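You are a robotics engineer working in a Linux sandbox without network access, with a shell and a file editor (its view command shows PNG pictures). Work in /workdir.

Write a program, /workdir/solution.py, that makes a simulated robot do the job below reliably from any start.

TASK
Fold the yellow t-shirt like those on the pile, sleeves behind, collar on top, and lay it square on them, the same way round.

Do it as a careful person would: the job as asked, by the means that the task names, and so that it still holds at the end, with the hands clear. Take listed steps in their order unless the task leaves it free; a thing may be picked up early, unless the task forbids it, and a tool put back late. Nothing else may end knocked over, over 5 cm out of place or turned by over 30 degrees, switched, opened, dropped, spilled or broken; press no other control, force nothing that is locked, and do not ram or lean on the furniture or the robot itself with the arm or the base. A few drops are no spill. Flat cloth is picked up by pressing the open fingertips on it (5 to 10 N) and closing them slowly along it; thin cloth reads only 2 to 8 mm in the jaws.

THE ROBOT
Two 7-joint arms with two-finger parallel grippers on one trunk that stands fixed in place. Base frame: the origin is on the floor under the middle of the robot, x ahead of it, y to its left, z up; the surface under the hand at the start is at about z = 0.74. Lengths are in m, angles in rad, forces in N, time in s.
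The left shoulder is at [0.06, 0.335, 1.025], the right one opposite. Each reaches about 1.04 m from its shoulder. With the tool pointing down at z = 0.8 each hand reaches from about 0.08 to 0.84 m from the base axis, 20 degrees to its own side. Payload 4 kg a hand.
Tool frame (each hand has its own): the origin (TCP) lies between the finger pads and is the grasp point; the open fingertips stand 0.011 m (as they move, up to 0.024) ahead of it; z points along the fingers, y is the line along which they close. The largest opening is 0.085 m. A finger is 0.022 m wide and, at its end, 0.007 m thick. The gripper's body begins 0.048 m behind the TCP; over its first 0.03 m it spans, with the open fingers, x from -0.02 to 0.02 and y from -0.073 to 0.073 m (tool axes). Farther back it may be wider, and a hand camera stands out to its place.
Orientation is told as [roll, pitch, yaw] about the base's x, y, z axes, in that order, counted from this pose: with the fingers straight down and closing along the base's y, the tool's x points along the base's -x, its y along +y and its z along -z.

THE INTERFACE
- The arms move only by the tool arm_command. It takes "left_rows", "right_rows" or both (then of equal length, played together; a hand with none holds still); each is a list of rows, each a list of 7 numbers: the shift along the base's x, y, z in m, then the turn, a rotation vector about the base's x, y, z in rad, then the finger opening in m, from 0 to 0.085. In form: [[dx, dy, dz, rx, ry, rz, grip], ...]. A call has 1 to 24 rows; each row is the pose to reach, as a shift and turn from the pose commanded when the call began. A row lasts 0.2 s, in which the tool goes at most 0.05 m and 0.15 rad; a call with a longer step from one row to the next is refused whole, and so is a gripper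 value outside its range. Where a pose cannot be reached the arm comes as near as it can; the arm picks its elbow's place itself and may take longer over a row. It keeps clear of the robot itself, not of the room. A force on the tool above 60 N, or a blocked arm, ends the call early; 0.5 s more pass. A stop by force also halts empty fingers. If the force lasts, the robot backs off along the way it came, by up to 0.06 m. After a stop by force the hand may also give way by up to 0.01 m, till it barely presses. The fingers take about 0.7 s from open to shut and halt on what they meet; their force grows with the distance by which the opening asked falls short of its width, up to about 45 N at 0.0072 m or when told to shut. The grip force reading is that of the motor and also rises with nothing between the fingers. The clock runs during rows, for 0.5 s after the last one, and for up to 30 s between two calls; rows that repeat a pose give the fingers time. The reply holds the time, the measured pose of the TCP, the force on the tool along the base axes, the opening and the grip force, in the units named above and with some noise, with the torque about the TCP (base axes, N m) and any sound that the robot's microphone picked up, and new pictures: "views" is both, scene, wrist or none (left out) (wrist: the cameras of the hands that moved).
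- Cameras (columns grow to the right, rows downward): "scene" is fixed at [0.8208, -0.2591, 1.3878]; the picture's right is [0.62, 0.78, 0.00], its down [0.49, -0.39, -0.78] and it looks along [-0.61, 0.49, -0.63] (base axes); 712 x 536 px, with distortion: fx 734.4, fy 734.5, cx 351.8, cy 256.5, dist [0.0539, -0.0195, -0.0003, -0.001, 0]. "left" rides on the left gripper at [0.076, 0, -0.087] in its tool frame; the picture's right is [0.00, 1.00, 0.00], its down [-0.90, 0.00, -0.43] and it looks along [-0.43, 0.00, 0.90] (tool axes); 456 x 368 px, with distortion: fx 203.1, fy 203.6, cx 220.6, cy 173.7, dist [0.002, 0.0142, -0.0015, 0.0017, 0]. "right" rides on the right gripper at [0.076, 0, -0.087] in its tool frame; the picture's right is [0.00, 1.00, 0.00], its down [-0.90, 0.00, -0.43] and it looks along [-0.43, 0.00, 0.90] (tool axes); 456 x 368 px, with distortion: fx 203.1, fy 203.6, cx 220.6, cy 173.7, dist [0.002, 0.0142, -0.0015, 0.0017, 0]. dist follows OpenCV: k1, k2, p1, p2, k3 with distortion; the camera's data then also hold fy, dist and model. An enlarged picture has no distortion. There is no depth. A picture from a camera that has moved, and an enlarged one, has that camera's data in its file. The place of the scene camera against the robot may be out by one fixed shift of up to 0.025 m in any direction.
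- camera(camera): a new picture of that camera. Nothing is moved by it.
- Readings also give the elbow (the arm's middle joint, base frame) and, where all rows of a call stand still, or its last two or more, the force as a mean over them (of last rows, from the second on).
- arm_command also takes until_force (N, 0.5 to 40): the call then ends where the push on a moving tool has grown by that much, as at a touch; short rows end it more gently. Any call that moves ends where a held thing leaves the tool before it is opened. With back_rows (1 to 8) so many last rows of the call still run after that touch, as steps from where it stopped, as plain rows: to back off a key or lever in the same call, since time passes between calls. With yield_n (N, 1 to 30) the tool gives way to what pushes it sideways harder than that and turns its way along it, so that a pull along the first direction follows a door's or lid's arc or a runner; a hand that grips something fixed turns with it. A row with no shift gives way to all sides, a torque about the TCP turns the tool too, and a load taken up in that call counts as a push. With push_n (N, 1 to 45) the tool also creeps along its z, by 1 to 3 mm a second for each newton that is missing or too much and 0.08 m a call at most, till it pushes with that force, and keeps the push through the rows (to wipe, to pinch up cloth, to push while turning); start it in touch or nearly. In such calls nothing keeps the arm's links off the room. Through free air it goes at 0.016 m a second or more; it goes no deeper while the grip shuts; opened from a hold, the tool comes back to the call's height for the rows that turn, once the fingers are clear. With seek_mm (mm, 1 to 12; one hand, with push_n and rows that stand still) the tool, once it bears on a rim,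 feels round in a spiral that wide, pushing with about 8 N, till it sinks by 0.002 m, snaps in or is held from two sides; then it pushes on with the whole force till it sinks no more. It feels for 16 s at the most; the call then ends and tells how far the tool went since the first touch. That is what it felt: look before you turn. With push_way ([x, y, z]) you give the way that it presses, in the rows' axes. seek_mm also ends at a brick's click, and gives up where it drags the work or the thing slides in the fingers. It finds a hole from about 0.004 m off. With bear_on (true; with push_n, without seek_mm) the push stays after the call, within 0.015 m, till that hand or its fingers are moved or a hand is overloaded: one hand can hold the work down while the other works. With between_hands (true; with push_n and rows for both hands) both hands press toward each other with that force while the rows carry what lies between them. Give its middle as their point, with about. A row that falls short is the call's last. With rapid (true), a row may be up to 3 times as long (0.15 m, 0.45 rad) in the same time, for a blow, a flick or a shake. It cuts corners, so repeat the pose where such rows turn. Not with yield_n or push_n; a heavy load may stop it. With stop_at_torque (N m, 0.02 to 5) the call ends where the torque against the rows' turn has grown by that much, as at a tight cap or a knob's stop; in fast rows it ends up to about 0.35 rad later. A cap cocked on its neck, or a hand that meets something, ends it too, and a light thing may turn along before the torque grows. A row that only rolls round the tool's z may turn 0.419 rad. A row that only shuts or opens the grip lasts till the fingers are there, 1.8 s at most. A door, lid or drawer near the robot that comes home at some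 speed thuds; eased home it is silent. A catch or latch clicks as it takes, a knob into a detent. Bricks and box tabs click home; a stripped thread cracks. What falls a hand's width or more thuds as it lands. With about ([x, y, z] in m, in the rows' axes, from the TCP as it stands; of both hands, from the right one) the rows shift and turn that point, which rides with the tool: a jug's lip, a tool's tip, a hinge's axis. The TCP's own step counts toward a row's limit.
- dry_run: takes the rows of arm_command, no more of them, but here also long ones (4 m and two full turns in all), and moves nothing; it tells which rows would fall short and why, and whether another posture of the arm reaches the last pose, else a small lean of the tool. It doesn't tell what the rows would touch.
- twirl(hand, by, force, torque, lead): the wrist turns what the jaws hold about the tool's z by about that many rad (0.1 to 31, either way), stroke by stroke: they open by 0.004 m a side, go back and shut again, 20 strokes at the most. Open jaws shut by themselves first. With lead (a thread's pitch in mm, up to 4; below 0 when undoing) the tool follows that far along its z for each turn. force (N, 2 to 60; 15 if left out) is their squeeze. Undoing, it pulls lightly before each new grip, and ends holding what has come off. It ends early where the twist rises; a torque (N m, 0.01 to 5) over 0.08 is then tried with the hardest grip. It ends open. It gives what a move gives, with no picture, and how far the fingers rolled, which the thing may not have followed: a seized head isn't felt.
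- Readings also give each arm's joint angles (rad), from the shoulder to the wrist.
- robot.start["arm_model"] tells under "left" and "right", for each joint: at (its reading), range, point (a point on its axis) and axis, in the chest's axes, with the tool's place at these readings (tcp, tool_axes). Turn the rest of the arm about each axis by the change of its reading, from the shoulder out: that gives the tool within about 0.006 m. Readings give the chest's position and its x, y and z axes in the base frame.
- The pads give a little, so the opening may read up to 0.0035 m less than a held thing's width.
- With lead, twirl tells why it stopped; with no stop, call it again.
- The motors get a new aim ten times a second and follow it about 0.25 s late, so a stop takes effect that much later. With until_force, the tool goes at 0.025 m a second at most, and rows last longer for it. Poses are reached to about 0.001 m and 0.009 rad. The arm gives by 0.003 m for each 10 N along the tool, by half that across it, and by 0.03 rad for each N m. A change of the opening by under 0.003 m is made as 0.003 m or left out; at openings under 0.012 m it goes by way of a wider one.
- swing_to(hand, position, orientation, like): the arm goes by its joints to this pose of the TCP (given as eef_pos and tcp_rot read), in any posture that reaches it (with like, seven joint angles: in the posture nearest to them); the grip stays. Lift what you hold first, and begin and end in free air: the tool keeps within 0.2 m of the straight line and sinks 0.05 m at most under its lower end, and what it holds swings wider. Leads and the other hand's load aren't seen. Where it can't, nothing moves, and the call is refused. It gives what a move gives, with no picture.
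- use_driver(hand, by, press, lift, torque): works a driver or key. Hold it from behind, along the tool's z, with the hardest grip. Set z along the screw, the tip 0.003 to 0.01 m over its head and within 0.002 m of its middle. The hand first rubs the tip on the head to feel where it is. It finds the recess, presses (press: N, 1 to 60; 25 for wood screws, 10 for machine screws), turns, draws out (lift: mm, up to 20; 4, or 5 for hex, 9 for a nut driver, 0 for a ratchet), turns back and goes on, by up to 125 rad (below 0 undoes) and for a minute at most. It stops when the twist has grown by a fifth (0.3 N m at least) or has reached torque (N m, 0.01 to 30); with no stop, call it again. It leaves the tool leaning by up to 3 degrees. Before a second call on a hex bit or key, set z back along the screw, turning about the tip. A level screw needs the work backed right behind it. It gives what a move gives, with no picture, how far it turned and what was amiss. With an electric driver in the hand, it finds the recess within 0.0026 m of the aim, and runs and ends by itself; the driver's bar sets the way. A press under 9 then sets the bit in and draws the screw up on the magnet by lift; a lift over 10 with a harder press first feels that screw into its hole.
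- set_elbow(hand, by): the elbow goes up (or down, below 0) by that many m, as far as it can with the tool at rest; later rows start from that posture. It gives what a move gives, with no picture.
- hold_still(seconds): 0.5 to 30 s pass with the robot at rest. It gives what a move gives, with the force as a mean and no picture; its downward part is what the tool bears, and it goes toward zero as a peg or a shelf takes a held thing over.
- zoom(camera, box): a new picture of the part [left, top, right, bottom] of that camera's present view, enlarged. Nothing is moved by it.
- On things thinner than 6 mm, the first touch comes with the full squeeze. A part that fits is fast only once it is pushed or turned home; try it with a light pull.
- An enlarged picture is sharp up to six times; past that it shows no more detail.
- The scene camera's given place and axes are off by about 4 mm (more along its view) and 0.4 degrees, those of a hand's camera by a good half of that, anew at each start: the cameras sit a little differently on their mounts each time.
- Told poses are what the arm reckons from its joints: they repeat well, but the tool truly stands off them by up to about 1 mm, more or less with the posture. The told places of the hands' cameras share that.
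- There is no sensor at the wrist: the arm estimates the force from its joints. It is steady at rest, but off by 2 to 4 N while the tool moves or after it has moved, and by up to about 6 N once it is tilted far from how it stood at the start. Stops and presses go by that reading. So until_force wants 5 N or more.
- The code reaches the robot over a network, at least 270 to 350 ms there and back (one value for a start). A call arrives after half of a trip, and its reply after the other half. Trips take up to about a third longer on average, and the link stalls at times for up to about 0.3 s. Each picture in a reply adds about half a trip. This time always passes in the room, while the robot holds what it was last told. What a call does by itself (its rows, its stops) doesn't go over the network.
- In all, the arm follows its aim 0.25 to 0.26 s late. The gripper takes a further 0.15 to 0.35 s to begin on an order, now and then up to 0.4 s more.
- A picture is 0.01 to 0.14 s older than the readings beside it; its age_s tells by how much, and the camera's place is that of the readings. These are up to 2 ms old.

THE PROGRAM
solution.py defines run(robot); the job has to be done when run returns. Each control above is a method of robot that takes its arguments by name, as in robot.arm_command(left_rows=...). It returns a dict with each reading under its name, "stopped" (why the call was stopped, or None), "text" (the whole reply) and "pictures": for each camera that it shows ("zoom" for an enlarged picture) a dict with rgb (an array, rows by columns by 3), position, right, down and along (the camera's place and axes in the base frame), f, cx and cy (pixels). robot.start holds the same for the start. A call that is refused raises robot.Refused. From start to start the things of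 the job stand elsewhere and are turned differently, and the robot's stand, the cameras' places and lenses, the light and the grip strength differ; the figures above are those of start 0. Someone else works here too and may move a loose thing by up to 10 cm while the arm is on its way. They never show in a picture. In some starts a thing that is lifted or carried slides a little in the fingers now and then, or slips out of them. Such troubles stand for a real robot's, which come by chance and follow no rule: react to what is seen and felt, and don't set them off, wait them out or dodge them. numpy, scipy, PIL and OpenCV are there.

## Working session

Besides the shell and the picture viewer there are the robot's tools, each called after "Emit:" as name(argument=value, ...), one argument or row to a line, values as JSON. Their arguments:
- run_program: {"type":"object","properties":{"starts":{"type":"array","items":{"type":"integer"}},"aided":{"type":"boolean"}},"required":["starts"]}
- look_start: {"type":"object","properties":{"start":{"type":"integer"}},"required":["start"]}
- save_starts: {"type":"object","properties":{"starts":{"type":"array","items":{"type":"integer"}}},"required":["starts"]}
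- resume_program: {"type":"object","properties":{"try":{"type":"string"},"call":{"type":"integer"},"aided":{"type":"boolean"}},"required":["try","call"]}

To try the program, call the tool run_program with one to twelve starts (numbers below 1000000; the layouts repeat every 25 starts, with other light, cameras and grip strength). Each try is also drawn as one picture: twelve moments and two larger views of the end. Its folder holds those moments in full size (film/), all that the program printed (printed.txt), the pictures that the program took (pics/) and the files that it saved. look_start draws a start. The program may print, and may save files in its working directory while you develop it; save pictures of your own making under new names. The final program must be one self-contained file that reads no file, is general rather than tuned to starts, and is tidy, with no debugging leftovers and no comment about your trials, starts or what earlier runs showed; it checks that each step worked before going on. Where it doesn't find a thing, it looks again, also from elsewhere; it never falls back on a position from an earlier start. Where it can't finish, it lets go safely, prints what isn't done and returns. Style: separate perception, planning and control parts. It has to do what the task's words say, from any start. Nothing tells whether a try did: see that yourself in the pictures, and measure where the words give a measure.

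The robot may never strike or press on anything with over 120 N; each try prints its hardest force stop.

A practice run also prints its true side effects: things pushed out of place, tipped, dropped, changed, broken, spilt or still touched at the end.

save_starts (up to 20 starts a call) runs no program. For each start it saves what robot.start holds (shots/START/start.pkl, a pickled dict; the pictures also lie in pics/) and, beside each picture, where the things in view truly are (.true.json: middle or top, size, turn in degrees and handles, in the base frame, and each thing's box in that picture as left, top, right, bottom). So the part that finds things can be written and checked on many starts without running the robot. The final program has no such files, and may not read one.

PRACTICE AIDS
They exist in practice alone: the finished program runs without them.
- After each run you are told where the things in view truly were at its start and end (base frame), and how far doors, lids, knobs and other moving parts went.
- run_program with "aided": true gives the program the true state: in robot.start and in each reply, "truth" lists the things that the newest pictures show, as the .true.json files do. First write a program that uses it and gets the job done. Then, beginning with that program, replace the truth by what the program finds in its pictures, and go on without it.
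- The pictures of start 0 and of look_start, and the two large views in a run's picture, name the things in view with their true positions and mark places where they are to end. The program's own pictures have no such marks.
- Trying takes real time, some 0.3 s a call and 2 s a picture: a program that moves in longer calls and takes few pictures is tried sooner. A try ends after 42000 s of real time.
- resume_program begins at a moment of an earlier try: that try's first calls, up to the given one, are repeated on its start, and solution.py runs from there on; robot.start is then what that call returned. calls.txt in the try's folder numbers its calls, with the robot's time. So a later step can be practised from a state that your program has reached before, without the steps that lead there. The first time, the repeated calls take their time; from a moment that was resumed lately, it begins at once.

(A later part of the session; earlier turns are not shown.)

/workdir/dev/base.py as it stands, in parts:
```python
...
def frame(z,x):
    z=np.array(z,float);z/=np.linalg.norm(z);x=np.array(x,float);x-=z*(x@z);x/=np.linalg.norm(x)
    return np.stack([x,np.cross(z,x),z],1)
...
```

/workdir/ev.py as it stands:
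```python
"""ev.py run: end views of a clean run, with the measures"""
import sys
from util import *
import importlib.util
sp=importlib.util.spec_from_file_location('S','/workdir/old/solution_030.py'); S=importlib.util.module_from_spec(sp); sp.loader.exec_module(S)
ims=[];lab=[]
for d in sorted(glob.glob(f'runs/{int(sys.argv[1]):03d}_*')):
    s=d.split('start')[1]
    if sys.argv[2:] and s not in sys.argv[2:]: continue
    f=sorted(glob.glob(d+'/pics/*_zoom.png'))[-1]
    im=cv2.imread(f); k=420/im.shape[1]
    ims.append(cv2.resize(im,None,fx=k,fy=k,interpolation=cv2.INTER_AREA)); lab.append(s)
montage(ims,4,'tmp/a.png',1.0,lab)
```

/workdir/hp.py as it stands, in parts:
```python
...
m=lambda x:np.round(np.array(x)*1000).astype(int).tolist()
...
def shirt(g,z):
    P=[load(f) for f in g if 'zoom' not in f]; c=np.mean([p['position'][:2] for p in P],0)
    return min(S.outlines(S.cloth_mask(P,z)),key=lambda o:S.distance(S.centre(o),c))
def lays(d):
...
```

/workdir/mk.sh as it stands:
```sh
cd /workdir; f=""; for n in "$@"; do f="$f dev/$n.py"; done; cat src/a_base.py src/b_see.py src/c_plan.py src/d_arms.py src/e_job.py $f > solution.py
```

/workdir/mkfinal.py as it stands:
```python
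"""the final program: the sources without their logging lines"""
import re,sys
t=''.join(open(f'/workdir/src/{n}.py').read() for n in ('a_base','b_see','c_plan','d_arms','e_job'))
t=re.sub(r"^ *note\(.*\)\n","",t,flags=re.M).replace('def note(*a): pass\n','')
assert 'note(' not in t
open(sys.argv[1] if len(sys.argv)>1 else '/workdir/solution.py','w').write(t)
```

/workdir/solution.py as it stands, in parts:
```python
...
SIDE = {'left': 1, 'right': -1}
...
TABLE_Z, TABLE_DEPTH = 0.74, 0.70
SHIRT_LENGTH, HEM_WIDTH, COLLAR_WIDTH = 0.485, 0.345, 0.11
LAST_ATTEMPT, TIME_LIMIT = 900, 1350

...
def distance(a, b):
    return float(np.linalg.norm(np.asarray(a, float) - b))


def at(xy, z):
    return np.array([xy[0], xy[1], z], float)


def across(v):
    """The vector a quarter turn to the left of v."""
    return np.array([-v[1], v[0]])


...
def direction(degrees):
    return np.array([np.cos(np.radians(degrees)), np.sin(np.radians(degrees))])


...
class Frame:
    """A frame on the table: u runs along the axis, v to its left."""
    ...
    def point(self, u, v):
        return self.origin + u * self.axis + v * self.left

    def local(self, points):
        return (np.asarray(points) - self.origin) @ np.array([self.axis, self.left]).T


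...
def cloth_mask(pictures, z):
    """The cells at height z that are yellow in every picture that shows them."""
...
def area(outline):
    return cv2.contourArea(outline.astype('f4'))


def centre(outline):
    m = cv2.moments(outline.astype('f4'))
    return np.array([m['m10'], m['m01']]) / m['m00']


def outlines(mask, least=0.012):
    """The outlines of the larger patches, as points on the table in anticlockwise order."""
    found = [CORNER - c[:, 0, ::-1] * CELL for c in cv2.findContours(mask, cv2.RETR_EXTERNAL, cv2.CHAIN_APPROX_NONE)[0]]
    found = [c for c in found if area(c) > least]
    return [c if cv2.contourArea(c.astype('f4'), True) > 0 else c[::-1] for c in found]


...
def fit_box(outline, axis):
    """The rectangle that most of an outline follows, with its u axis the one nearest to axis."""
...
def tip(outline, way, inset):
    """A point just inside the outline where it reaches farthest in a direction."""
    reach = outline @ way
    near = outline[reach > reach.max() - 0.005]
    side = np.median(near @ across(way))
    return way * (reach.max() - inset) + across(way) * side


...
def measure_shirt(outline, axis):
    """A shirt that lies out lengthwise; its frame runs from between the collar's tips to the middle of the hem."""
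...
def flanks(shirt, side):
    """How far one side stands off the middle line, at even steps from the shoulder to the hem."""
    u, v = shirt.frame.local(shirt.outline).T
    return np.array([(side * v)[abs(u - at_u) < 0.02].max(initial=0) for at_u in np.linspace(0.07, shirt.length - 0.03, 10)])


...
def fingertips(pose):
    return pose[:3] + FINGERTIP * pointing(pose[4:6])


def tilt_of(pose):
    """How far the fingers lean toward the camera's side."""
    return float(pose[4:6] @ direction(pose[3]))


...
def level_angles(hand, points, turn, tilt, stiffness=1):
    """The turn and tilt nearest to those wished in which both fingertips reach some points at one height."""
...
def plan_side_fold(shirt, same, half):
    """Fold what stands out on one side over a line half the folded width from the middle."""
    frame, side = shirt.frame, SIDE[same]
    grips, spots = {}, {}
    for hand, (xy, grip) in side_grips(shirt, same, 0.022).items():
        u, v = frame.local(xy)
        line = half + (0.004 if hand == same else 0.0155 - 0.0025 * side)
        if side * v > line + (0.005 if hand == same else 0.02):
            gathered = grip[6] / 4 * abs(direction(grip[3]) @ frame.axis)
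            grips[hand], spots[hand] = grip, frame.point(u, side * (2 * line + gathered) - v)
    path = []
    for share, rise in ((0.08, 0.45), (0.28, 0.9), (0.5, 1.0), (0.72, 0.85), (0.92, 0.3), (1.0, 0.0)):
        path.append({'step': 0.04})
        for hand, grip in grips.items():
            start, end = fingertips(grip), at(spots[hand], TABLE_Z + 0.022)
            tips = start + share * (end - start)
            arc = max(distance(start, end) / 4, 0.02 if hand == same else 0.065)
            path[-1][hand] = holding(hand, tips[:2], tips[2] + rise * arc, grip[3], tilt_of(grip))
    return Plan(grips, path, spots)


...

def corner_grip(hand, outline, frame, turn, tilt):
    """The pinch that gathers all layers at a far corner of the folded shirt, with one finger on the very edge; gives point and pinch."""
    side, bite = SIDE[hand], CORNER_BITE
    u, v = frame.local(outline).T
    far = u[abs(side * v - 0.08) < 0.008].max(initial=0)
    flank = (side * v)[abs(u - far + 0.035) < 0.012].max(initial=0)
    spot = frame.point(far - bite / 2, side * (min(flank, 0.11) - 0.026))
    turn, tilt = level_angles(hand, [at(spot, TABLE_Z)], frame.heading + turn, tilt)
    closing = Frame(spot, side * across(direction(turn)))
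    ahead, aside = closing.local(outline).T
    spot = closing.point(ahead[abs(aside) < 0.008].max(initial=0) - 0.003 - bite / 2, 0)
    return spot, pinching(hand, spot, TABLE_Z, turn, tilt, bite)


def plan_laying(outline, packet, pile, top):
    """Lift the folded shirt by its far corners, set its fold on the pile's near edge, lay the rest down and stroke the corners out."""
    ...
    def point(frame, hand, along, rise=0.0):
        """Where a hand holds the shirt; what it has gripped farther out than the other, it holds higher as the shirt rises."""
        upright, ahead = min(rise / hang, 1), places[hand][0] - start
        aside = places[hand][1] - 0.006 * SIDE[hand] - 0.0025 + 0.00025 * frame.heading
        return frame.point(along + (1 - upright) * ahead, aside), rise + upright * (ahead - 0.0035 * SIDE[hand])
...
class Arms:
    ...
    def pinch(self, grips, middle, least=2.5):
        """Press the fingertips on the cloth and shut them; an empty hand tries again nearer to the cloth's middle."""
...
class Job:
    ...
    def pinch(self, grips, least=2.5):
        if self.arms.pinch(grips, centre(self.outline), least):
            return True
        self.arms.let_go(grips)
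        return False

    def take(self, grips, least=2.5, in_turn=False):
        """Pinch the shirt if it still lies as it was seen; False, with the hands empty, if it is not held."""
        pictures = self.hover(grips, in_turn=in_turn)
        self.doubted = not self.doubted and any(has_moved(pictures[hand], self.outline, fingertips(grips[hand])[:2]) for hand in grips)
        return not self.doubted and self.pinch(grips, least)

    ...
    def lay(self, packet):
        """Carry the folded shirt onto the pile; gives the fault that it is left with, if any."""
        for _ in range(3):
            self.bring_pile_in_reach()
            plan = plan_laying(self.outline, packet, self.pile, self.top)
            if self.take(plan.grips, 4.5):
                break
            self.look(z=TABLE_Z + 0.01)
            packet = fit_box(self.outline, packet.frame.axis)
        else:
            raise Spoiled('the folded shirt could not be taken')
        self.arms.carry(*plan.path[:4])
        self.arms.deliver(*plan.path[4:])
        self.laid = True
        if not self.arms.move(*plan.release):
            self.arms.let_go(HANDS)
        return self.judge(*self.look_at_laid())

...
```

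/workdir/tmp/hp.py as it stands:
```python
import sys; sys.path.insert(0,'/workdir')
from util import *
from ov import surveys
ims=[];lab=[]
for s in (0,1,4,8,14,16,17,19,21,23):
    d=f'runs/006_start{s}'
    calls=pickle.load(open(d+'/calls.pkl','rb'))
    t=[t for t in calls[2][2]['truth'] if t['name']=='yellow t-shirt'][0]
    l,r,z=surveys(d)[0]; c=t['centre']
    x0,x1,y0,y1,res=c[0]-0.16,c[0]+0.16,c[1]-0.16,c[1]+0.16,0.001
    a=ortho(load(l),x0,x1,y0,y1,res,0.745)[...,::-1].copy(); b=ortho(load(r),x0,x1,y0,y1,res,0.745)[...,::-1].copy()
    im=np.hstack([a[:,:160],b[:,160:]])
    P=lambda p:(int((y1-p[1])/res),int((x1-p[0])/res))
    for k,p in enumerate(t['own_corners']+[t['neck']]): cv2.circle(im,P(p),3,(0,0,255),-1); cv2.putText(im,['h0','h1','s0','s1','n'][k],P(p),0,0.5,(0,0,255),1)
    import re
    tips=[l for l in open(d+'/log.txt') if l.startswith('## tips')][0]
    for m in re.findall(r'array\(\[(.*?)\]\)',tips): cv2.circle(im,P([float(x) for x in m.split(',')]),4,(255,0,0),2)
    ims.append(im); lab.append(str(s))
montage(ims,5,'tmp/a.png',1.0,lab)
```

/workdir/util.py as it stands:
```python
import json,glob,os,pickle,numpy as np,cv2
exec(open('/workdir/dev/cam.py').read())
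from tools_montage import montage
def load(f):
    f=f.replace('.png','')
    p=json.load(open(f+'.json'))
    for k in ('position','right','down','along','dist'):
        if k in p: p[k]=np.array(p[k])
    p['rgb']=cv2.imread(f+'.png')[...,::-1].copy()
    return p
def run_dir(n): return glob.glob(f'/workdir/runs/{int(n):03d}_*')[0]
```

```bash
cd /workdir && python - <<'EOF'
import glob,pickle,numpy as np
from scipy.spatial.transform import Rotation as R
for r in (28,29):
  for d in sorted(glob.glob(f'/workdir/runs/{r:03d}_*')):
    C=pickle.load(open(d+'/calls.pkl','rb'))
    for i,c in enumerate(C):
        if c[4]=='lifted' and C[i-1][4]!='lifted':
            j=max(k for k in range(i) if C[k][0]=='camera'); hov=C[j-2][2]
            A=[x[2] for x in C[j+1:i]]
            s=d[-4:]
            for h in ('left','right'):
                f0=np.array(hov[h+'_wrist_force']); z0=hov[h+'_eef_pos'][2]-0.1
                s+=f' | {h[0]} '+' '.join(f"F{np.round(np.array(a[h+'_wrist_force'])-f0,0).astype(int).tolist()} z{(a[h+'_eef_pos'][2]-z0)*1e3:.1f}" for a in A)+f" o{A[-1][h+'_opening']*1e3:.1f} g{A[-1][h+'_gripper_force']} -> g{C[i][2][h+'_gripper_force']} Fz{C[i][2][h+'_wrist_force'][2]-f0[2]:.1f}"
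            print(s)
EOF
```

```text
1000 | l F[-1, 0, 6] z6.0 F[-5, -1, 11] z8.6 o8.1 g20.8 -> g17.3 Fz0.1 | r F[-3, 0, 7] z1.0 F[-3, 0, 10] z3.6 o7.6 g15.0 -> g13.8 Fz1.6
1003 | l F[1, 1, 7] z6.4 F[0, 0, 8] z9.1 o7.7 g25.6 -> g25.2 Fz0.5 | r F[-2, 0, 6] z6.9 F[-4, 1, 10] z9.7 o6.4 g25.3 -> g22.6 Fz0.2
1006 | l F[0, 1, 7] z7.5 F[0, -2, 8] z9.6 o6.8 g16.6 -> g14.7 Fz-1.5 | r F[0, -2, 8] z5.7 F[-3, 2, 10] z8.3 o6.0 g12.9 -> g33.7 Fz1.5
1008 | l F[-3, -1, 8] z5.6 F[-5, -2, 10] z8.5 o6.0 g14.6 -> g30.4 Fz-0.8 | r F[-1, -2, 6] z3.0 F[-2, 0, 10] z6.3 o7.5 g19.5 -> g18.2 Fz1.7
1009 | l F[-2, 0, 8] z6.5 F[-2, -3, 10] z8.8 o7.6 g14.0 -> g11.9 Fz1.4 | r F[-1, 0, 7] z4.4 F[-2, 2, 10] z7.2 o6.5 g25.0 -> g24.8 Fz-0.8
1010 | l F[-1, 2, 5] z4.0 F[-2, 1, 9] z6.9 o6.0 g10.9 -> g35.1 Fz0.7 | r F[-3, -1, 8] z6.7 F[-4, 1, 13] z9.5 o6.0 g8.7 -> g35.7 Fz-1.4
1011 | l F[0, 1, 6] z4.9 F[-2, -1, 10] z7.5 o7.3 g11.9 -> g10.5 Fz0.4 | r F[-1, 0, 6] z5.1 F[-4, 2, 9] z7.8 o6.5 g11.1 -> g21.4 Fz-0.8
1014 | l F[0, 0, 8] z5.1 F[-3, -1, 10] z6.3 o4.4 g35.5 -> g35.9 Fz-0.2 | r F[0, -1, 8] z4.3 F[-3, 0, 10] z7.1 o6.8 g29.2 -> g28.2 Fz0.0
1015 | l F[1, 0, 7] z6.3 F[0, -1, 9] z8.9 o4.5 g12.8 -> g9.8 Fz-1.2 | r F[-2, -2, 6] z4.6 F[-2, 0, 9] z7.5 o6.7 g19.0 -> g17.1 Fz-0.9
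1020 | l F[-3, -1, 7] z5.0 F[-5, -4, 10] z7.3 o8.2 g13.2 -> g12.1 Fz0.3 | r F[1, 0, 6] z5.0 F[-2, 0, 11] z7.6 o8.2 g15.4 -> g13.9 Fz0.8
1021 | l F[1, 0, 6] z3.3 F[0, -4, 8] z6.2 o4.8 g43.8 -> g43.5 Fz-0.1 | r F[-4, 0, 7] z5.1 F[-6, 2, 11] z8.2 o6.0 g19.3 -> g43.6 Fz-0.7
1023 | l F[-2, -2, 9] z6.9 F[-2, -4, 10] z9.1 o3.9 g38.6 -> g38.9 Fz-1.6 | r F[0, 0, 7] z4.8 F[-1, 1, 8] z6.8 o7.3 g14.9 -> g12.9 Fz2.0
1101 | l F[-1, 1, 6] z4.8 F[-3, -2, 9] z7.3 o7.3 g14.5 -> g11.9 Fz-0.5 | r F[-1, 0, 6] z4.1 F[-3, 1, 11] z6.8 o6.4 g12.8 -> g30.1 Fz1.1
1102 | l F[2, 1, 6] z5.9 F[0, -2, 8] z9.0 o6.8 g16.9 -> g15.7 Fz-0.7 | r F[-1, -1, 6] z5.5 F[-5, 0, 10] z8.4 o4.8 g20.9 -> g20.9 Fz-0.8
1104 | l F[-1, -1, 5] z3.3 F[-1, -4, 8] z5.9 o8.4 g19.7 -> g18.8 Fz-0.3 | r F[0, -1, 8] z5.5 F[-3, 1, 11] z7.6 o6.7 g16.2 -> g14.9 Fz0.4
1105 | l F[-1, -1, 7] z5.6 F[-2, -1, 3] z9.1 o6.4 g15.5 -> g15.3 Fz-2.2 | r F[0, -1, 6] z5.9 F[-1, 1, 4] z10.5 o8.1 g24.6 -> g24.2 Fz-1.5
1105 | l F[-1, -1, 7] z5.9 F[-1, -4, 11] z8.9 o4.5 g8.5 -> g8.5 Fz-1.6 | r F[0, 1, 6] z5.8 F[-2, 5, 8] z8.2 o6.7 g13.4 -> g11.7 Fz-0.5
1107 | l F[1, -1, 5] z4.1 F[-1, -2, 8] z6.7 o6.5 g21.4 -> g38.0 Fz-1.0 | r F[0, -1, 7] z4.1 F[-3, 1, 10] z6.9 o6.8 g15.3 -> g13.0 Fz1.4
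1112 | l F[-1, 0, 8] z5.9 F[-3, -3, 9] z8.6 o6.4 g8.3 -> g7.4 Fz1.2 | r F[-2, 2, 7] z8.2 F[-3, 4, 8] z10.3 o7.0 g14.7 -> g12.9 Fz0.1
1112 | l F[0, 0, 6] z5.9 F[0, -1, 8] z8.4 o6.4 g13.0 -> g12.1 Fz0.5 | r F[-1, 1, 7] z5.6 F[-2, 3, 6] z8.2 o8.0 g27.3 -> g26.0 Fz-1.6
1113 | l F[-1, 0, 6] z6.2 F[-4, 0, 11] z8.9 o6.8 g14.5 -> g34.9 Fz0.5 | r F[-1, 1, 8] z5.3 F[-2, 3, 11] z8.3 o8.8 g27.6 -> g26.5 Fz-0.9
1116 | l F[-1, -1, 7] z7.0 F[-3, -4, 9] z9.5 o8.9 g42.5 -> g42.9 Fz0.4 | r F[-2, -1, 7] z7.0 F[-3, 1, 10] z9.6 o4.4 g43.4 -> g42.7 Fz-1.0
1117 | l F[1, -1, 11] z5.3 F[-1, -3, 11] z8.0 o6.5 g27.8 -> g25.2 Fz0.0 | r F[-1, 0, 5] z5.5 F[-4, 0, 10] z8.2 o6.8 g18.0 -> g16.7 Fz-0.9
1118 | l F[-2, 0, 3] z4.3 F[-3, 0, 6] z3.8 F[-4, -1, 9] z6.6 o6.3 g23.9 -> g23.2 Fz-0.2 | r F[-1, 0, 8] z6.6 F[-2, 0, 10] z6.3 F[-5, 2, 14] z9.1 o4.8 g39.0 -> g38.4 Fz3.3
1119 | l F[-2, 0, 5] z3.3 F[-3, -1, 7] z6.8 o6.5 g27.7 -> g26.3 Fz-1.2 | r F[-2, -2, 8] z4.1 F[-1, 0, 11] z7.1 o6.5 g11.4 -> g10.4 Fz-0.2
1119 | l F[-4, 2, 6] z4.6 F[-3, 1, 8] z4.2 F[-3, -3, 14] z7.9 o6.5 g31.9 -> g28.8 Fz0.2 | r F[-1, 0, 4] z4.5 F[-1, -1, 8] z3.8 F[-3, 1, 12] z7.0 o6.7 g24.7 -> g21.8 Fz-0.5
1122 | l F[0, 0, 5] z6.3 F[-1, -2, 6] z8.1 o6.9 g9.9 -> g8.6 Fz0.6 | r F[-2, 0, 8] z6.3 F[-2, 2, 9] z9.2 o7.2 g21.2 -> g21.1 Fz-1.7
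```

```bash
cd /workdir && cat > /tmp/ed.py <<'EOF'
def sub(f, a, b):
    p=f'/workdir/src/{f}.py'; t=open(p).read(); assert t.count(a)==1,(f,a,t.count(a)); open(p,'w').write(t.replace(a,b))
sub('c_plan','line = half + (0.004 if hand == same else 0.0155 - 0.0025 * side)','line = half + (0.001 if hand == same else 0.0125 - 0.0045 * side)')
sub('c_plan','''def corner_grip(hand, outline, frame, turn, tilt):
    """The pinch that gathers all layers at a far corner of the folded shirt, with one finger on the very edge; gives point and pinch."""
''','''def corner_grip(hand, outline, frame, wished, tilt):
    """The pinch that gathers all layers near a far corner of the folded shirt, with one finger on the very edge; gives point and pinch.

    A hand that cannot turn as wished closes more aslant, and is set farther in to keep that finger off the corner's tip.
    """
''')
sub('c_plan','''    spot = frame.point(far - bite / 2, side * (min(flank, 0.11) - 0.026))
    turn, tilt = level_angles(hand, [at(spot, TABLE_Z)], frame.heading + turn, tilt)
    closing = Frame(spot, side * across(direction(turn)))
''','''    spot = frame.point(far - bite / 2, side * (min(flank, 0.104) - 0.026))
    turn, tilt = level_angles(hand, [at(spot, TABLE_Z)], frame.heading + wished, tilt)
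    inset = min(0.0008 * abs(turn - frame.heading - wished), 0.015)
    closing = Frame(spot - side * inset * frame.left, side * across(direction(turn)))
''')
sub('e_job','self.take(plan.grips, 4.5)','self.take(plan.grips, 7)')
sub('a_base','900, 1350','780, 1100')
EOF
python /tmp/ed.py && python mkfinal.py /tmp/new.py && cat > hp6.py <<'EOF'
from hp import *
sp=importlib.util.spec_from_file_location('N','/tmp/new.py'); N=importlib.util.module_from_spec(sp); sp.loader.exec_module(N)
ims=[];lab=[]
for r in (28,29,30):
    for d in sorted(glob.glob(f'runs/{r:03d}_*')):
        for k,(gs,gp,gh,gb,ga) in enumerate(lays(d)):
            so=shirt(gs,0.745); po=shirt(gp,0.75)
            if S.area(so)<0.08 or S.area(po)>0.08: continue
            st=S.measure_shirt(so,(1,0)); H=S.Frame(st.frame.point(st.length,0),st.frame.axis); pb=S.fit_box(po,H.axis)
            pile=S.fit_box(min(S.outlines(S.cloth_mask([load(gb[0])],0.778)),key=lambda o:S.distance(S.centre(o),load(gb[0])['position'][:2])),(1,0))
            line=d.split('start')[1]+'ab'[k]
            for M in (S,N):
                P=M.plan_laying(po,pb,pile,0.782)
                for h,side in S.SIDE.items():
                    g=P.grips[h]; c=S.fingertips(g)[:2]-0.009*S.direction(g[3])*np.sin(np.radians(S.tilt_of(g)))-0.0*S.direction(g[3]); n=side*S.across(S.direction(g[3]))
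                    o=H.local(c+n*0.029); i=H.local(c-n*0.029)
                    line+=f' | {h[0]} in from flank {m(S.flanks(st,side)[-1]-side*o[1]):3d} u {m(o[0]):3d} inner v {m(i[1]):3d}'
                line+=' ||'
            print(line)
EOF
python hp6.py; sh mk.sh ids plain rec && timeout 500 python mock.py 4 5 6 13 2>&1 | cut -c1-250; python mkfinal.py; diff old/solution_030.py solution.py
```

```text
1003a | l in from flank   5 u   3 inner v  70 | r in from flank  12 u -16 inner v -68 || | l in from flank   8 u   4 inner v  64 | r in from flank  17 u -13 inner v -63 ||
1006a | l in from flank  25 u  -7 inner v  50 | r in from flank  12 u  -3 inner v -62 || | l in from flank  25 u  -7 inner v  50 | r in from flank  20 u  -3 inner v -55 ||
1008a | l in from flank   8 u   0 inner v  73 | r in from flank  22 u  -3 inner v -63 || | l in from flank   9 u   0 inner v  71 | r in from flank  24 u  -2 inner v -60 ||
1009a | l in from flank  16 u  -5 inner v  59 | r in from flank  17 u  -6 inner v -64 || | l in from flank  17 u  -4 inner v  59 | r in from flank  17 u  -6 inner v -64 ||
1010a | l in from flank   7 u  -4 inner v  75 | r in from flank  20 u  -5 inner v -66 || | l in from flank  13 u  -2 inner v  70 | r in from flank  22 u  -5 inner v -64 ||
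1011a | l in from flank  15 u  -2 inner v  72 | r in from flank  12 u  -9 inner v -72 || | l in from flank  20 u   0 inner v  66 | r in from flank  17 u  -7 inner v -67 ||
1014a | l in from flank   5 u -10 inner v  70 | r in from flank  13 u -10 inner v -66 || | l in from flank  11 u  -8 inner v  65 | r in from flank  16 u  -9 inner v -63 ||
1015a | l in from flank  20 u  -2 inner v  69 | r in from flank  17 u  -8 inner v -70 || | l in from flank  23 u  -2 inner v  66 | r in from flank  20 u  -8 inner v -67 ||
1020a | l in from flank  -6 u -10 inner v  64 | r in from flank  19 u  -2 inner v -60 || | l in from flank  -3 u  -8 inner v  62 | r in from flank  22 u  -1 inner v -57 ||
1021a | l in from flank   9 u  -5 inner v  65 | r in from flank  24 u -11 inner v -55 || | l in from flank  10 u  -5 inner v  65 | r in from flank  24 u -11 inner v -55 ||
1023a | l in from flank   4 u  -4 inner v  78 | r in from flank  21 u  -4 inner v -60 || | l in from flank   7 u  -4 inner v  74 | r in from flank  22 u  -4 inner v -59 ||
1101a | l in from flank   8 u  -6 inner v  66 | r in from flank  20 u  -4 inner v -61 || | l in from flank   9 u  -5 inner v  64 | r in from flank  20 u  -4 inner v -61 ||
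1102a | l in from flank   6 u   1 inner v  62 | r in from flank  20 u -12 inner v -64 || | l in from flank   8 u   3 inner v  61 | r in from flank  22 u -11 inner v -62 ||
1104a | l in from flank  -2 u -18 inner v  53 | r in from flank  12 u  -6 inner v -57 || | l in from flank  -2 u -16 inner v  53 | r in from flank  17 u  -3 inner v -51 ||
1105a | l in from flank  -6 u  -8 inner v  58 | r in from flank  12 u -15 inner v -40 || | l in from flank  -5 u  -6 inner v  57 | r in from flank  15 u  -4 inner v -35 ||
1105b | l in from flank  -8 u  -8 inner v  56 | r in from flank  -5 u  -7 inner v -63 || | l in from flank  -6 u  -6 inner v  55 | r in from flank   7 u   1 inner v -48 ||
1107a | l in from flank  14 u   2 inner v  72 | r in from flank  20 u -13 inner v -66 || | l in from flank  20 u   4 inner v  67 | r in from flank  20 u -12 inner v -66 ||
1112a | l in from flank   9 u  -4 inner v  53 | r in from flank  15 u  -7 inner v -59 || | l in from flank  10 u  -3 inner v  52 | r in from flank  21 u  -5 inner v -53 ||
1112b | l in from flank  -3 u -11 inner v  66 | r in from flank  26 u   0 inner v -49 || | l in from flank   0 u  -8 inner v  63 | r in from flank  36 u  12 inner v -40 ||
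1113a | l in from flank  13 u  -2 inner v  70 | r in from flank  24 u  -7 inner v -54 || | l in from flank  13 u  -2 inner v  70 | r in from flank  24 u  -7 inner v -54 ||
1116a | l in from flank   5 u  -7 inner v  50 | r in from flank  10 u   2 inner v -71 || | l in from flank   5 u  -7 inner v  50 | r in from flank  12 u   3 inner v -69 ||
1117a | l in from flank  14 u   1 inner v  68 | r in from flank  23 u  -3 inner v -62 || | l in from flank  14 u   1 inner v  68 | r in from flank  23 u  -3 inner v -62 ||
1118a | l in from flank   9 u  -1 inner v  72 | r in from flank  20 u  -5 inner v -59 || | l in from flank  15 u   0 inner v  67 | r in from flank  20 u  -5 inner v -59 ||
1119a | l in from flank  10 u  -6 inner v  78 | r in from flank  23 u  -5 inner v -65 || | l in from flank  16 u  -4 inner v  73 | r in from flank  29 u  -4 inner v -60 ||
1119b | l in from flank  18 u   2 inner v  71 | r in from flank  23 u  -2 inner v -63 || | l in from flank  19 u   2 inner v  70 | r in from flank  24 u  -2 inner v -63 ||
1122a | l in from flank   3 u  -9 inner v  66 | r in from flank  16 u  -7 inner v -69 || | l in from flank   6 u  -7 inner v  63 | r in from flank  21 u  -7 inner v -63 ||
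1200a | l in from flank  14 u   6 inner v  68 | r in from flank  22 u  -2 inner v -61 || | l in from flank  14 u   6 inner v  68 | r in from flank  22 u  -2 inner v -61 ||
1202a | l in from flank   6 u   1 inner v  59 | r in from flank   0 u -18 inner v -75 || | l in from flank   9 u   4 inner v  56 | r in from flank   5 u -14 inner v -71 ||
1203a | l in from flank  10 u   6 inner v  60 | r in from flank  21 u  -6 inner v -60 || | l in from flank  10 u   6 inner v  60 | r in from flank  21 u  -6 inner v -60 ||
1205a | l in from flank   0 u -26 inner v  52 | r in from flank   3 u -16 inner v -60 || | l in from flank   0 u -25 inner v  52 | r in from flank  17 u -13 inner v -42 ||
1207a | l in from flank   9 u  -2 inner v  74 | r in from flank  19 u  -2 inner v -68 || | l in from flank  15 u  -2 inner v  69 | r in from flank  22 u  -1 inner v -65 ||
1207b | l in from flank  11 u  -4 inner v  70 | r in from flank  24 u  -3 inner v -57 || | l in from flank  11 u  -4 inner v  70 | r in from flank  24 u  -3 inner v -57 ||
1209a | l in from flank  12 u  18 inner v  69 | r in from flank  17 u   1 inner v -71 || | l in from flank  17 u  20 inner v  64 | r in from flank  22 u   1 inner v -65 ||
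1211a | l in from flank  13 u   0 inner v  72 | r in from flank  19 u  -2 inner v -65 || | l in from flank  14 u   0 inner v  70 | r in from flank  21 u  -2 inner v -63 ||
1216a | l in from flank  -2 u -17 inner v  54 | r in from flank  19 u  -7 inner v -61 || | l in from flank  -1 u -17 inner v  53 | r in from flank  20 u  -7 inner v -60 ||
1218a | l in from flank   9 u   3 inner v  73 | r in from flank  19 u  -6 inner v -62 || | l in from flank  14 u   5 inner v  68 | r in from flank  20 u  -6 inner v -61 ||
1221a | l in from flank  10 u  -4 inner v  65 | r in from flank  21 u -11 inner v -58 || | l in from flank  10 u  -4 inner v  65 | r in from flank  21 u -11 inner v -58 ||
1224a | l in from flank   3 u  -3 inner v  60 | r in from flank  11 u  -6 inner v -58 || | l in from flank   3 u  -3 inner v  60 | r in from flank  19 u  -2 inner v -50 ||
fl -0.001 0.002; fl -0.000 0.003; packet 0.23 0.209 0.978 0.001 3.0 [0.043, -0.001]; laid [-0.001, 0.0] 0.0 0.003; packet 0.232 0.212 0.969 0.002 3.0 [0.037, -0.001]; laid [-0.001, 0.0] 0.0 0.003; packet 0.232 0.212 0.969 0.002 3.0 [0.036, -0.0];  cl
fl -0.002 0.003; fl -0.001 0.004; packet 0.228 0.208 0.976 0.002 3.0 [0.043, -0.002]; laid [-0.002, -0.001] 0.0 0.003; packet 0.231 0.212 0.974 0.001 3.0 [0.038, -0.002]; laid [-0.002, -0.001] 0.0 0.003; packet 0.231 0.212 0.974 0.001 3.0 [0.038, -0.
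fl -0.002 0.002; fl 0.000 0.002; packet 0.228 0.207 0.969 0.002 3.0 [0.045, -0.003]; laid [-0.002, 0.0] 0.0 0.003; packet 0.23 0.212 0.969 0.002 3.0 [0.037, -0.001]; laid [0.001, -0.0] 0.0 0.003; packet 0.231 0.211 0.972 0.001 3.0 [0.036, -0.001];  c
fl -0.002 0.003; fl -0.000 0.002; packet 0.228 0.208 0.979 0.002 3.0 [0.042, -0.002]; laid [-0.001, 0.001] 0.0 0.004; packet 0.232 0.213 0.97 0.001 3.0 [0.037, 0.002]; laid [0.001, -0.0] 0.0 0.002; packet 0.231 0.212 0.973 0.001 3.0 [0.038, 0.006];  
16c16
< LAST_ATTEMPT, TIME_LIMIT = 900, 1350
---
> LAST_ATTEMPT, TIME_LIMIT = 780, 1100
492c492
<         line = half + (0.004 if hand == same else 0.0155 - 0.0025 * side)
---
>         line = half + (0.001 if hand == same else 0.0125 - 0.0045 * side)
534,535c534,538
< def corner_grip(hand, outline, frame, turn, tilt):
<     """The pinch that gathers all layers at a far corner of the folded shirt, with one finger on the very edge; gives point and pinch."""
---
> def corner_grip(hand, outline, frame, wished, tilt):
>     """The pinch that gathers all layers near a far corner of the folded shirt, with one finger on the very edge; gives point and pinch.
> 
>     A hand that cannot turn as wished closes more aslant, and is set farther in to keep that finger off the corner's tip.
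>     """
540,542c543,546
<     spot = frame.point(far - bite / 2, side * (min(flank, 0.11) - 0.026))
<     turn, tilt = level_angles(hand, [at(spot, TABLE_Z)], frame.heading + turn, tilt)
<     closing = Frame(spot, side * across(direction(turn)))
---
>     spot = frame.point(far - bite / 2, side * (min(flank, 0.104) - 0.026))
>     turn, tilt = level_angles(hand, [at(spot, TABLE_Z)], frame.heading + wished, tilt)
>     inset = min(0.0008 * abs(turn - frame.heading - wished), 0.015)
>     closing = Frame(spot - side * inset * frame.left, side * across(direction(turn)))
1248c1252
<             if self.take(plan.grips, 4.5):
---
>             if self.take(plan.grips, 7):
```

```bash
cd /workdir && cat > /tmp/ed.py <<'EOF'
def sub(f, a, b):
    p=f'/workdir/src/{f}.py'; t=open(p).read(); assert t.count(a)==1,(f,a,t.count(a)); open(p,'w').write(t.replace(a,b))
sub('c_plan','''    ahead, aside = closing.local(outline).T
''','''    without_collar = outline - np.outer(np.maximum(u - far - 0.003, 0), frame.axis)
    ahead, aside = closing.local(without_collar).T
''')
EOF
python /tmp/ed.py && python mkfinal.py /tmp/new.py && python hp6.py | awk -F'\\|\\|' '{print substr($1,1,5) $2}' | egrep '1104|1105|1112|1205|1224|1006|1209|1202|1117|1200'; sh mk.sh ids plain rec && timeout 500 python mock.py 5 12 2>&1 | cut -c1-200; python mkfinal.py && cp -r src old/src_031 && cp solution.py old/solution_031.py && python -c "import solution" && grep -c 'note(' solution.py
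```

```text
1006a | l in from flank  25 u  -7 inner v  50 | r in from flank  20 u  -3 inner v -55 
1104a | l in from flank  -2 u -16 inner v  53 | r in from flank  17 u  -3 inner v -51 
1105a | l in from flank  -5 u  -6 inner v  57 | r in from flank  15 u  -4 inner v -35 
1105b | l in from flank  -6 u  -6 inner v  55 | r in from flank   7 u   1 inner v -48 
1112a | l in from flank  10 u  -3 inner v  52 | r in from flank  21 u  -5 inner v -53 
1112b | l in from flank   0 u  -8 inner v  63 | r in from flank  36 u  12 inner v -40 
1117a | l in from flank  14 u   1 inner v  68 | r in from flank  23 u  -3 inner v -62 
1200a | l in from flank  14 u   6 inner v  68 | r in from flank  22 u  -2 inner v -61 
1202a | l in from flank   9 u   4 inner v  56 | r in from flank   5 u -14 inner v -71 
1205a | l in from flank   0 u -25 inner v  52 | r in from flank  17 u -13 inner v -42 
1209a | l in from flank  17 u  20 inner v  64 | r in from flank  22 u   1 inner v -65 
1224a | l in from flank   3 u  -3 inner v  60 | r in from flank  19 u  -2 inner v -50 
fl -0.002 0.003; fl -0.001 0.004; packet 0.228 0.208 0.976 0.002 3.0 [0.042, -0.002]; laid [-0.002, -0.001] 0.0 0.003; packet 0.231 0.212 0.974 0.001 3.0 [0.038, -0.002]; laid [-0.002, -0.001] 0.0 0.0
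fl -0.001 0.002; fl -0.002 0.002; packet 0.228 0.205 0.973 0.002 3.0 [0.043, -0.001]; laid [-0.002, 0.0] -0.0 0.003; packet 0.231 0.213 0.969 0.002 3.0 [0.036, -0.001]; laid [0.0, 0.0] -0.0 0.002; pac
0
```

Emit:
run_program(
  starts=[1301,1304,1305,1306,1308,1310,1312,1314,1315,1317,1320,1323],
)

```text
start 1301: the program ran to its end; ended at 343 s after 138 calls; force stops 0; side effects: none; picture: runs/031_start1301/film.png
truly, at the start (base frame, m): yellow t-shirt middle [0.523, -0.071, 0.775], its own corners (two of the hem, then the upper outer ends) [[0.444, -0.078, 0.742], [0.517, -0.048, 0.742], [0.556, -0.166, 0.741], [0.453, -0.009, 0.743]], the middle of its top edge [0.623, -0.107, 0.742], 18% lying open
truly, at the end (base frame, m): yellow t-shirt middle [0.5, -0.683, 0.794], its own corners (two of the hem, then the upper outer ends) [[0.618, -0.626, 0.786], [0.613, -0.745, 0.793], [0.457, -0.73, 0.786], [0.508, -0.602, 0.79]], the middle of its top edge [0.622, -0.697, 0.782], 29% lying open

start 1304: the program ran to its end; ended at 333 s after 140 calls; force stops 0; side effects: none; picture: runs/031_start1304/film.png
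truly, at the start (base frame, m): yellow t-shirt middle [0.604, 0.136, 0.775], its own corners (two of the hem, then the upper outer ends) [[0.526, 0.153, 0.742], [0.604, 0.16, 0.742], [0.606, 0.035, 0.741], [0.555, 0.216, 0.743]], the middle of its top edge [0.688, 0.071, 0.742], 18% lying open
truly, at the end (base frame, m): yellow t-shirt middle [0.659, -0.429, 0.793], its own corners (two of the hem, then the upper outer ends) [[0.78, -0.43, 0.792], [0.735, -0.488, 0.794], [0.645, -0.481, 0.791], [0.657, -0.442, 0.798]], the middle of its top edge [0.779, -0.458, 0.783], 30% lying open

start 1305: the program ran to its end; ended at 299 s after 124 calls; force stops 0; side effects: none; picture: runs/031_start1305/film.png
truly, at the start (base frame, m): yellow t-shirt middle [0.567, 0.45, 0.775], its own corners (two of the hem, then the upper outer ends) [[0.488, 0.458, 0.742], [0.566, 0.474, 0.742], [0.581, 0.349, 0.741], [0.51, 0.524, 0.743]], the middle of its top edge [0.659, 0.395, 0.742], 18% lying open; folded yellow t-shirt middle [0.679, -0.139, 0.771], turned -95.0 degrees
truly, at the end (base frame, m): yellow t-shirt middle [0.665, -0.152, 0.793], its own corners (two of the hem, then the upper outer ends) [[0.786, -0.106, 0.789], [0.771, -0.216, 0.795], [0.6, -0.228, 0.79], [0.682, -0.112, 0.786]], the middle of its top edge [0.788, -0.156, 0.788], 30% lying open

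start 1306: the program ran to its end; ended at 360 s after 153 calls; force stops 0; side effects: none; picture: runs/031_start1306/film.png
truly, at the start (base frame, m): yellow t-shirt middle [0.621, -0.036, 0.775], its own corners (two of the hem, then the upper outer ends) [[0.55, 0.001, 0.742], [0.628, -0.013, 0.742], [0.597, -0.134, 0.741], [0.595, 0.054, 0.743]], the middle of its top edge [0.686, -0.12, 0.742], 18% lying open
truly, at the end (base frame, m): yellow t-shirt middle [0.615, -0.644, 0.793], its own corners (two of the hem, then the upper outer ends) [[0.737, -0.599, 0.79], [0.716, -0.68, 0.791], [0.606, -0.705, 0.797], [0.577, -0.605, 0.786]], the middle of its top edge [0.738, -0.657, 0.783], 29% lying open

start 1308: the program ran to its end; ended at 295 s after 122 calls; force stops 0; side effects: none; picture: runs/031_start1308/film.png
truly, at the start (base frame, m): yellow t-shirt middle [0.43, 0.047, 0.775], its own corners (two of the hem, then the upper outer ends) [[0.356, 0.019, 0.742], [0.418, 0.067, 0.742], [0.486, -0.038, 0.741], [0.346, 0.088, 0.743]], the middle of its top edge [0.536, 0.037, 0.742], 18% lying open
truly, at the end (base frame, m): yellow t-shirt middle [0.374, -0.536, 0.794], its own corners (two of the hem, then the upper outer ends) [[0.489, -0.497, 0.789], [0.491, -0.567, 0.79], [0.371, -0.627, 0.79], [0.337, -0.437, 0.79]], the middle of its top edge [0.49, -0.533, 0.79], 27% lying open; folded yellow t-shirt middle [0.386, -0.539, 0.771], turned -82.0 degrees; folded yellow t-shirt middle [0.398, -0.528, 0.75], turned -85.0 degrees

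start 1310: the program ran to its end; ended at 350 s after 139 calls; force stops 0; side effects: none; picture: runs/031_start1310/film.png
truly, at the start (base frame, m): yellow t-shirt middle [0.46, -0.139, 0.775], its own corners (two of the hem, then the upper outer ends) [[0.384, -0.115, 0.742], [0.463, -0.116, 0.742], [0.451, -0.24, 0.741], [0.42, -0.055, 0.743]], the middle of its top edge [0.537, -0.213, 0.742], 18% lying open; folded yellow t-shirt middle [0.412, -0.597, 0.771], turned -57.0 degrees; folded yellow t-shirt middle [0.417, -0.588, 0.75], turned -60.0 degrees
truly, at the end (base frame, m): yellow t-shirt middle [0.409, -0.596, 0.794], its own corners (two of the hem, then the upper outer ends) [[0.475, -0.496, 0.785], [0.511, -0.566, 0.79], [0.436, -0.671, 0.79], [0.334, -0.547, 0.791]], the middle of its top edge [0.512, -0.533, 0.779], 29% lying open; folded yellow t-shirt middle [0.408, -0.597, 0.771], turned -57.0 degrees; folded yellow t-shirt middle [0.41, -0.59, 0.75], turned -60.0 degrees

start 1312: the program ran to its end; ended at 348 s after 151 calls; force stops 0; side effects: none; picture: runs/031_start1312/film.png
truly, at the start (base frame, m): yellow t-shirt middle [0.608, -0.041, 0.775], its own corners (two of the hem, then the upper outer ends) [[0.529, -0.025, 0.742], [0.608, -0.017, 0.742], [0.611, -0.142, 0.741], [0.558, 0.039, 0.743]], the middle of its top edge [0.693, -0.105, 0.742], 18% lying open
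truly, at the end (base frame, m): yellow t-shirt middle [0.66, -0.572, 0.794], its own corners (two of the hem, then the upper outer ends) [[0.787, -0.552, 0.789], [0.764, -0.661, 0.785], [0.643, -0.623, 0.798], [0.616, -0.475, 0.795]], the middle of its top edge [0.774, -0.6, 0.788], 27% lying open

start 1314: the program ran to its end; ended at 356 s after 143 calls; force stops 0; side effects: none; picture: runs/031_start1314/film.png
truly, at the start (base frame, m): yellow t-shirt middle [0.45, 0.037, 0.775], its own corners (two of the hem, then the upper outer ends) [[0.375, 0.01, 0.742], [0.438, 0.058, 0.742], [0.506, -0.047, 0.741], [0.366, 0.08, 0.743]], the middle of its top edge [0.556, 0.028, 0.742], 18% lying open
truly, at the end (base frame, m): yellow t-shirt middle [0.343, -0.647, 0.794], its own corners (two of the hem, then the upper outer ends) [[0.477, -0.585, 0.794], [0.456, -0.685, 0.79], [0.345, -0.706, 0.798], [0.286, -0.594, 0.793]], the middle of its top edge [0.455, -0.635, 0.788], 28% lying open

start 1315: the program ran to its end; ended at 319 s after 138 calls; force stops 0; side effects: none; picture: runs/031_start1315/film.png
truly, at the start (base frame, m): yellow t-shirt middle [0.412, -0.17, 0.775], its own corners (two of the hem, then the upper outer ends) [[0.334, -0.155, 0.742], [0.412, -0.146, 0.742], [0.417, -0.271, 0.741], [0.362, -0.091, 0.743]], the middle of its top edge [0.499, -0.232, 0.742], 18% lying open; folded yellow t-shirt middle [0.518, -0.629, 0.771], turned -72.0 degrees; folded yellow t-shirt middle [0.527, -0.616, 0.75], turned -75.0 degrees
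truly, at the end (base frame, m): yellow t-shirt middle [0.501, -0.615, 0.792], its own corners (two of the hem, then the upper outer ends) [[0.601, -0.543, 0.788], [0.63, -0.683, 0.788], [0.502, -0.727, 0.803], [0.499, -0.559, 0.793]], the middle of its top edge [0.615, -0.592, 0.783], 30% lying open; folded yellow t-shirt middle [0.502, -0.619, 0.771], turned -76.0 degrees; folded yellow t-shirt middle [0.513, -0.612, 0.75], turned -78.0 degrees

start 1317: the program ran to its end; ended at 318 s after 132 calls; force stops 0; side effects: none; picture: runs/031_start1317/film.png
truly, at the start (base frame, m): yellow t-shirt middle [0.479, 0.072, 0.775], its own corners (two of the hem, then the upper outer ends) [[0.406, 0.104, 0.742], [0.484, 0.095, 0.742], [0.46, -0.028, 0.741], [0.447, 0.16, 0.743]], the middle of its top edge [0.548, -0.009, 0.742], 18% lying open; folded yellow t-shirt middle [0.572, -0.511, 0.771], turned -61.0 degrees; folded yellow t-shirt middle [0.578, -0.502, 0.75], turned -64.0 degrees
truly, at the end (base frame, m): yellow t-shirt middle [0.571, -0.517, 0.793], its own corners (two of the hem, then the upper outer ends) [[0.652, -0.414, 0.786], [0.711, -0.528, 0.785], [0.57, -0.603, 0.79], [0.546, -0.459, 0.795]], the middle of its top edge [0.68, -0.481, 0.789], 29% lying open; folded yellow t-shirt middle [0.572, -0.511, 0.771], turned -61.0 degrees

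start 1320: the program ran to its end; ended at 375 s after 152 calls; force stops 0; side effects: none; picture: runs/031_start1320/film.png
truly, at the start (base frame, m): yellow t-shirt middle [0.483, -0.147, 0.775], its own corners (two of the hem, then the upper outer ends) [[0.403, -0.152, 0.742], [0.477, -0.123, 0.742], [0.513, -0.243, 0.741], [0.414, -0.083, 0.743]], the middle of its top edge [0.582, -0.185, 0.742], 18% lying open; folded yellow t-shirt middle [0.556, -0.579, 0.771], turned -97.0 degrees; folded yellow t-shirt middle [0.565, -0.583, 0.75], turned -100.0 degrees
truly, at the end (base frame, m): yellow t-shirt middle [0.551, -0.571, 0.793], its own corners (two of the hem, then the upper outer ends) [[0.668, -0.54, 0.788], [0.652, -0.625, 0.79], [0.503, -0.669, 0.786], [0.558, -0.494, 0.795]], the middle of its top edge [0.673, -0.575, 0.78], 29% lying open; folded yellow t-shirt middle [0.554, -0.566, 0.771], turned -96.0 degrees

start 1323: the program ran to its end; ended at 332 s after 131 calls; force stops 0; side effects: none; picture: runs/031_start1323/film.png
truly, at the start (base frame, m): yellow t-shirt middle [0.516, -0.032, 0.775], its own corners (two of the hem, then the upper outer ends) [[0.44, -0.01, 0.742], [0.519, -0.008, 0.742], [0.511, -0.133, 0.741], [0.473, 0.051, 0.743]], the middle of its top edge [0.596, -0.103, 0.742], 18% lying open
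truly, at the end (base frame, m): yellow t-shirt middle [0.585, -0.538, 0.793], its own corners (two of the hem, then the upper outer ends) [[0.672, -0.455, 0.785], [0.719, -0.574, 0.791], [0.598, -0.62, 0.794], [0.576, -0.493, 0.79]], the middle of its top edge [0.692, -0.484, 0.782], 29% lying open; folded yellow t-shirt middle [0.586, -0.534, 0.771], turned -62.0 degrees
```

```bash
cd /workdir && cat runs/031_start*/printed.txt; python ev2.py 31 && cp tmp/a.png tmp/b.png && python ev.py 31
```

```text
1301 pile [224, 202] | laid: far,near,left,right over true pile [11, -11, 5, 3] off [6, 2] turn -1 | end: size [232, 219] ext [244, 223] fill 0.91 out 9 collar 2.6 [58, 0]
1304 pile [224, 201] | laid: far,near,left,right over true pile [4, -2, 3, 9] off [-2, -2] turn 1 | end: size [236, 223] ext [246, 229] fill 0.9 out 9 collar 2.5 [61, 4]
1305 pile [226, 204] | laid: far,near,left,right over true pile [-3, 1, 5, 25] off [-4, -12] turn 4 | end: size [233, 233] ext [245, 242] fill 0.88 out 9 collar 2.6 [54, -6]
1306 pile [225, 204] | laid: far,near,left,right over true pile [0, 0, 12, 11] off [-3, -1] turn -2 | end: size [231, 230] ext [241, 237] fill 0.9 out 8 collar 2.5 [55, -1]
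1308 pile [224, 204] | laid: far,near,left,right over true pile [-3, -4, 8, -3] off [-3, 6] turn 0 | end: size [226, 217] ext [235, 221] fill 0.92 out 8 collar 2.7 [53, -6]
1310 pile [222, 202] | laid: far,near,left,right over true pile [84, -85, 8, 3] off [80, 3] turn 2 | end: size [229, 218] ext [239, 223] fill 0.89 out 8 collar 2.5 [64, -5]
1312 pile [226, 204] | laid: far,near,left,right over true pile [12, -9, -5, 13] off [5, -9] turn 0 | end: size [229, 218] ext [243, 222] fill 0.89 out 11 collar 2.0 [53, -8]
1314 pile [228, 204] | laid: far,near,left,right over true pile [4, -4, -1, 19] off [2, -13] turn 4 | end: size [231, 223] ext [246, 229] fill 0.9 out 13 collar 2.6 [51, 6]
1315 pile [226, 204] | laid: far,near,left,right over true pile [8, -9, 15, 11] off [6, 0] turn 1 | end: size [231, 235] ext [242, 241] fill 0.9 out 8 collar 2.3 [57, -3]
1317 pile [228, 208] | laid: far,near,left,right over true pile [8, -8, 4, 14] off [4, -5] turn 0 | end: size [233, 229] ext [244, 233] fill 0.9 out 10 collar 2.5 [56, -13]
1320 pile [224, 202] | laid: far,near,left,right over true pile [6, -9, 9, 11] off [5, -2] turn 0 | end: size [230, 229] ext [241, 235] fill 0.9 out 8 collar 2.4 [60, 1]
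1323 pile [224, 204] | laid: far,near,left,right over true pile [6, -11, 4, 10] off [5, -4] turn 1 | end: size [229, 222] ext [240, 228] fill 0.91 out 9 collar 2.4 [58, 6]
```

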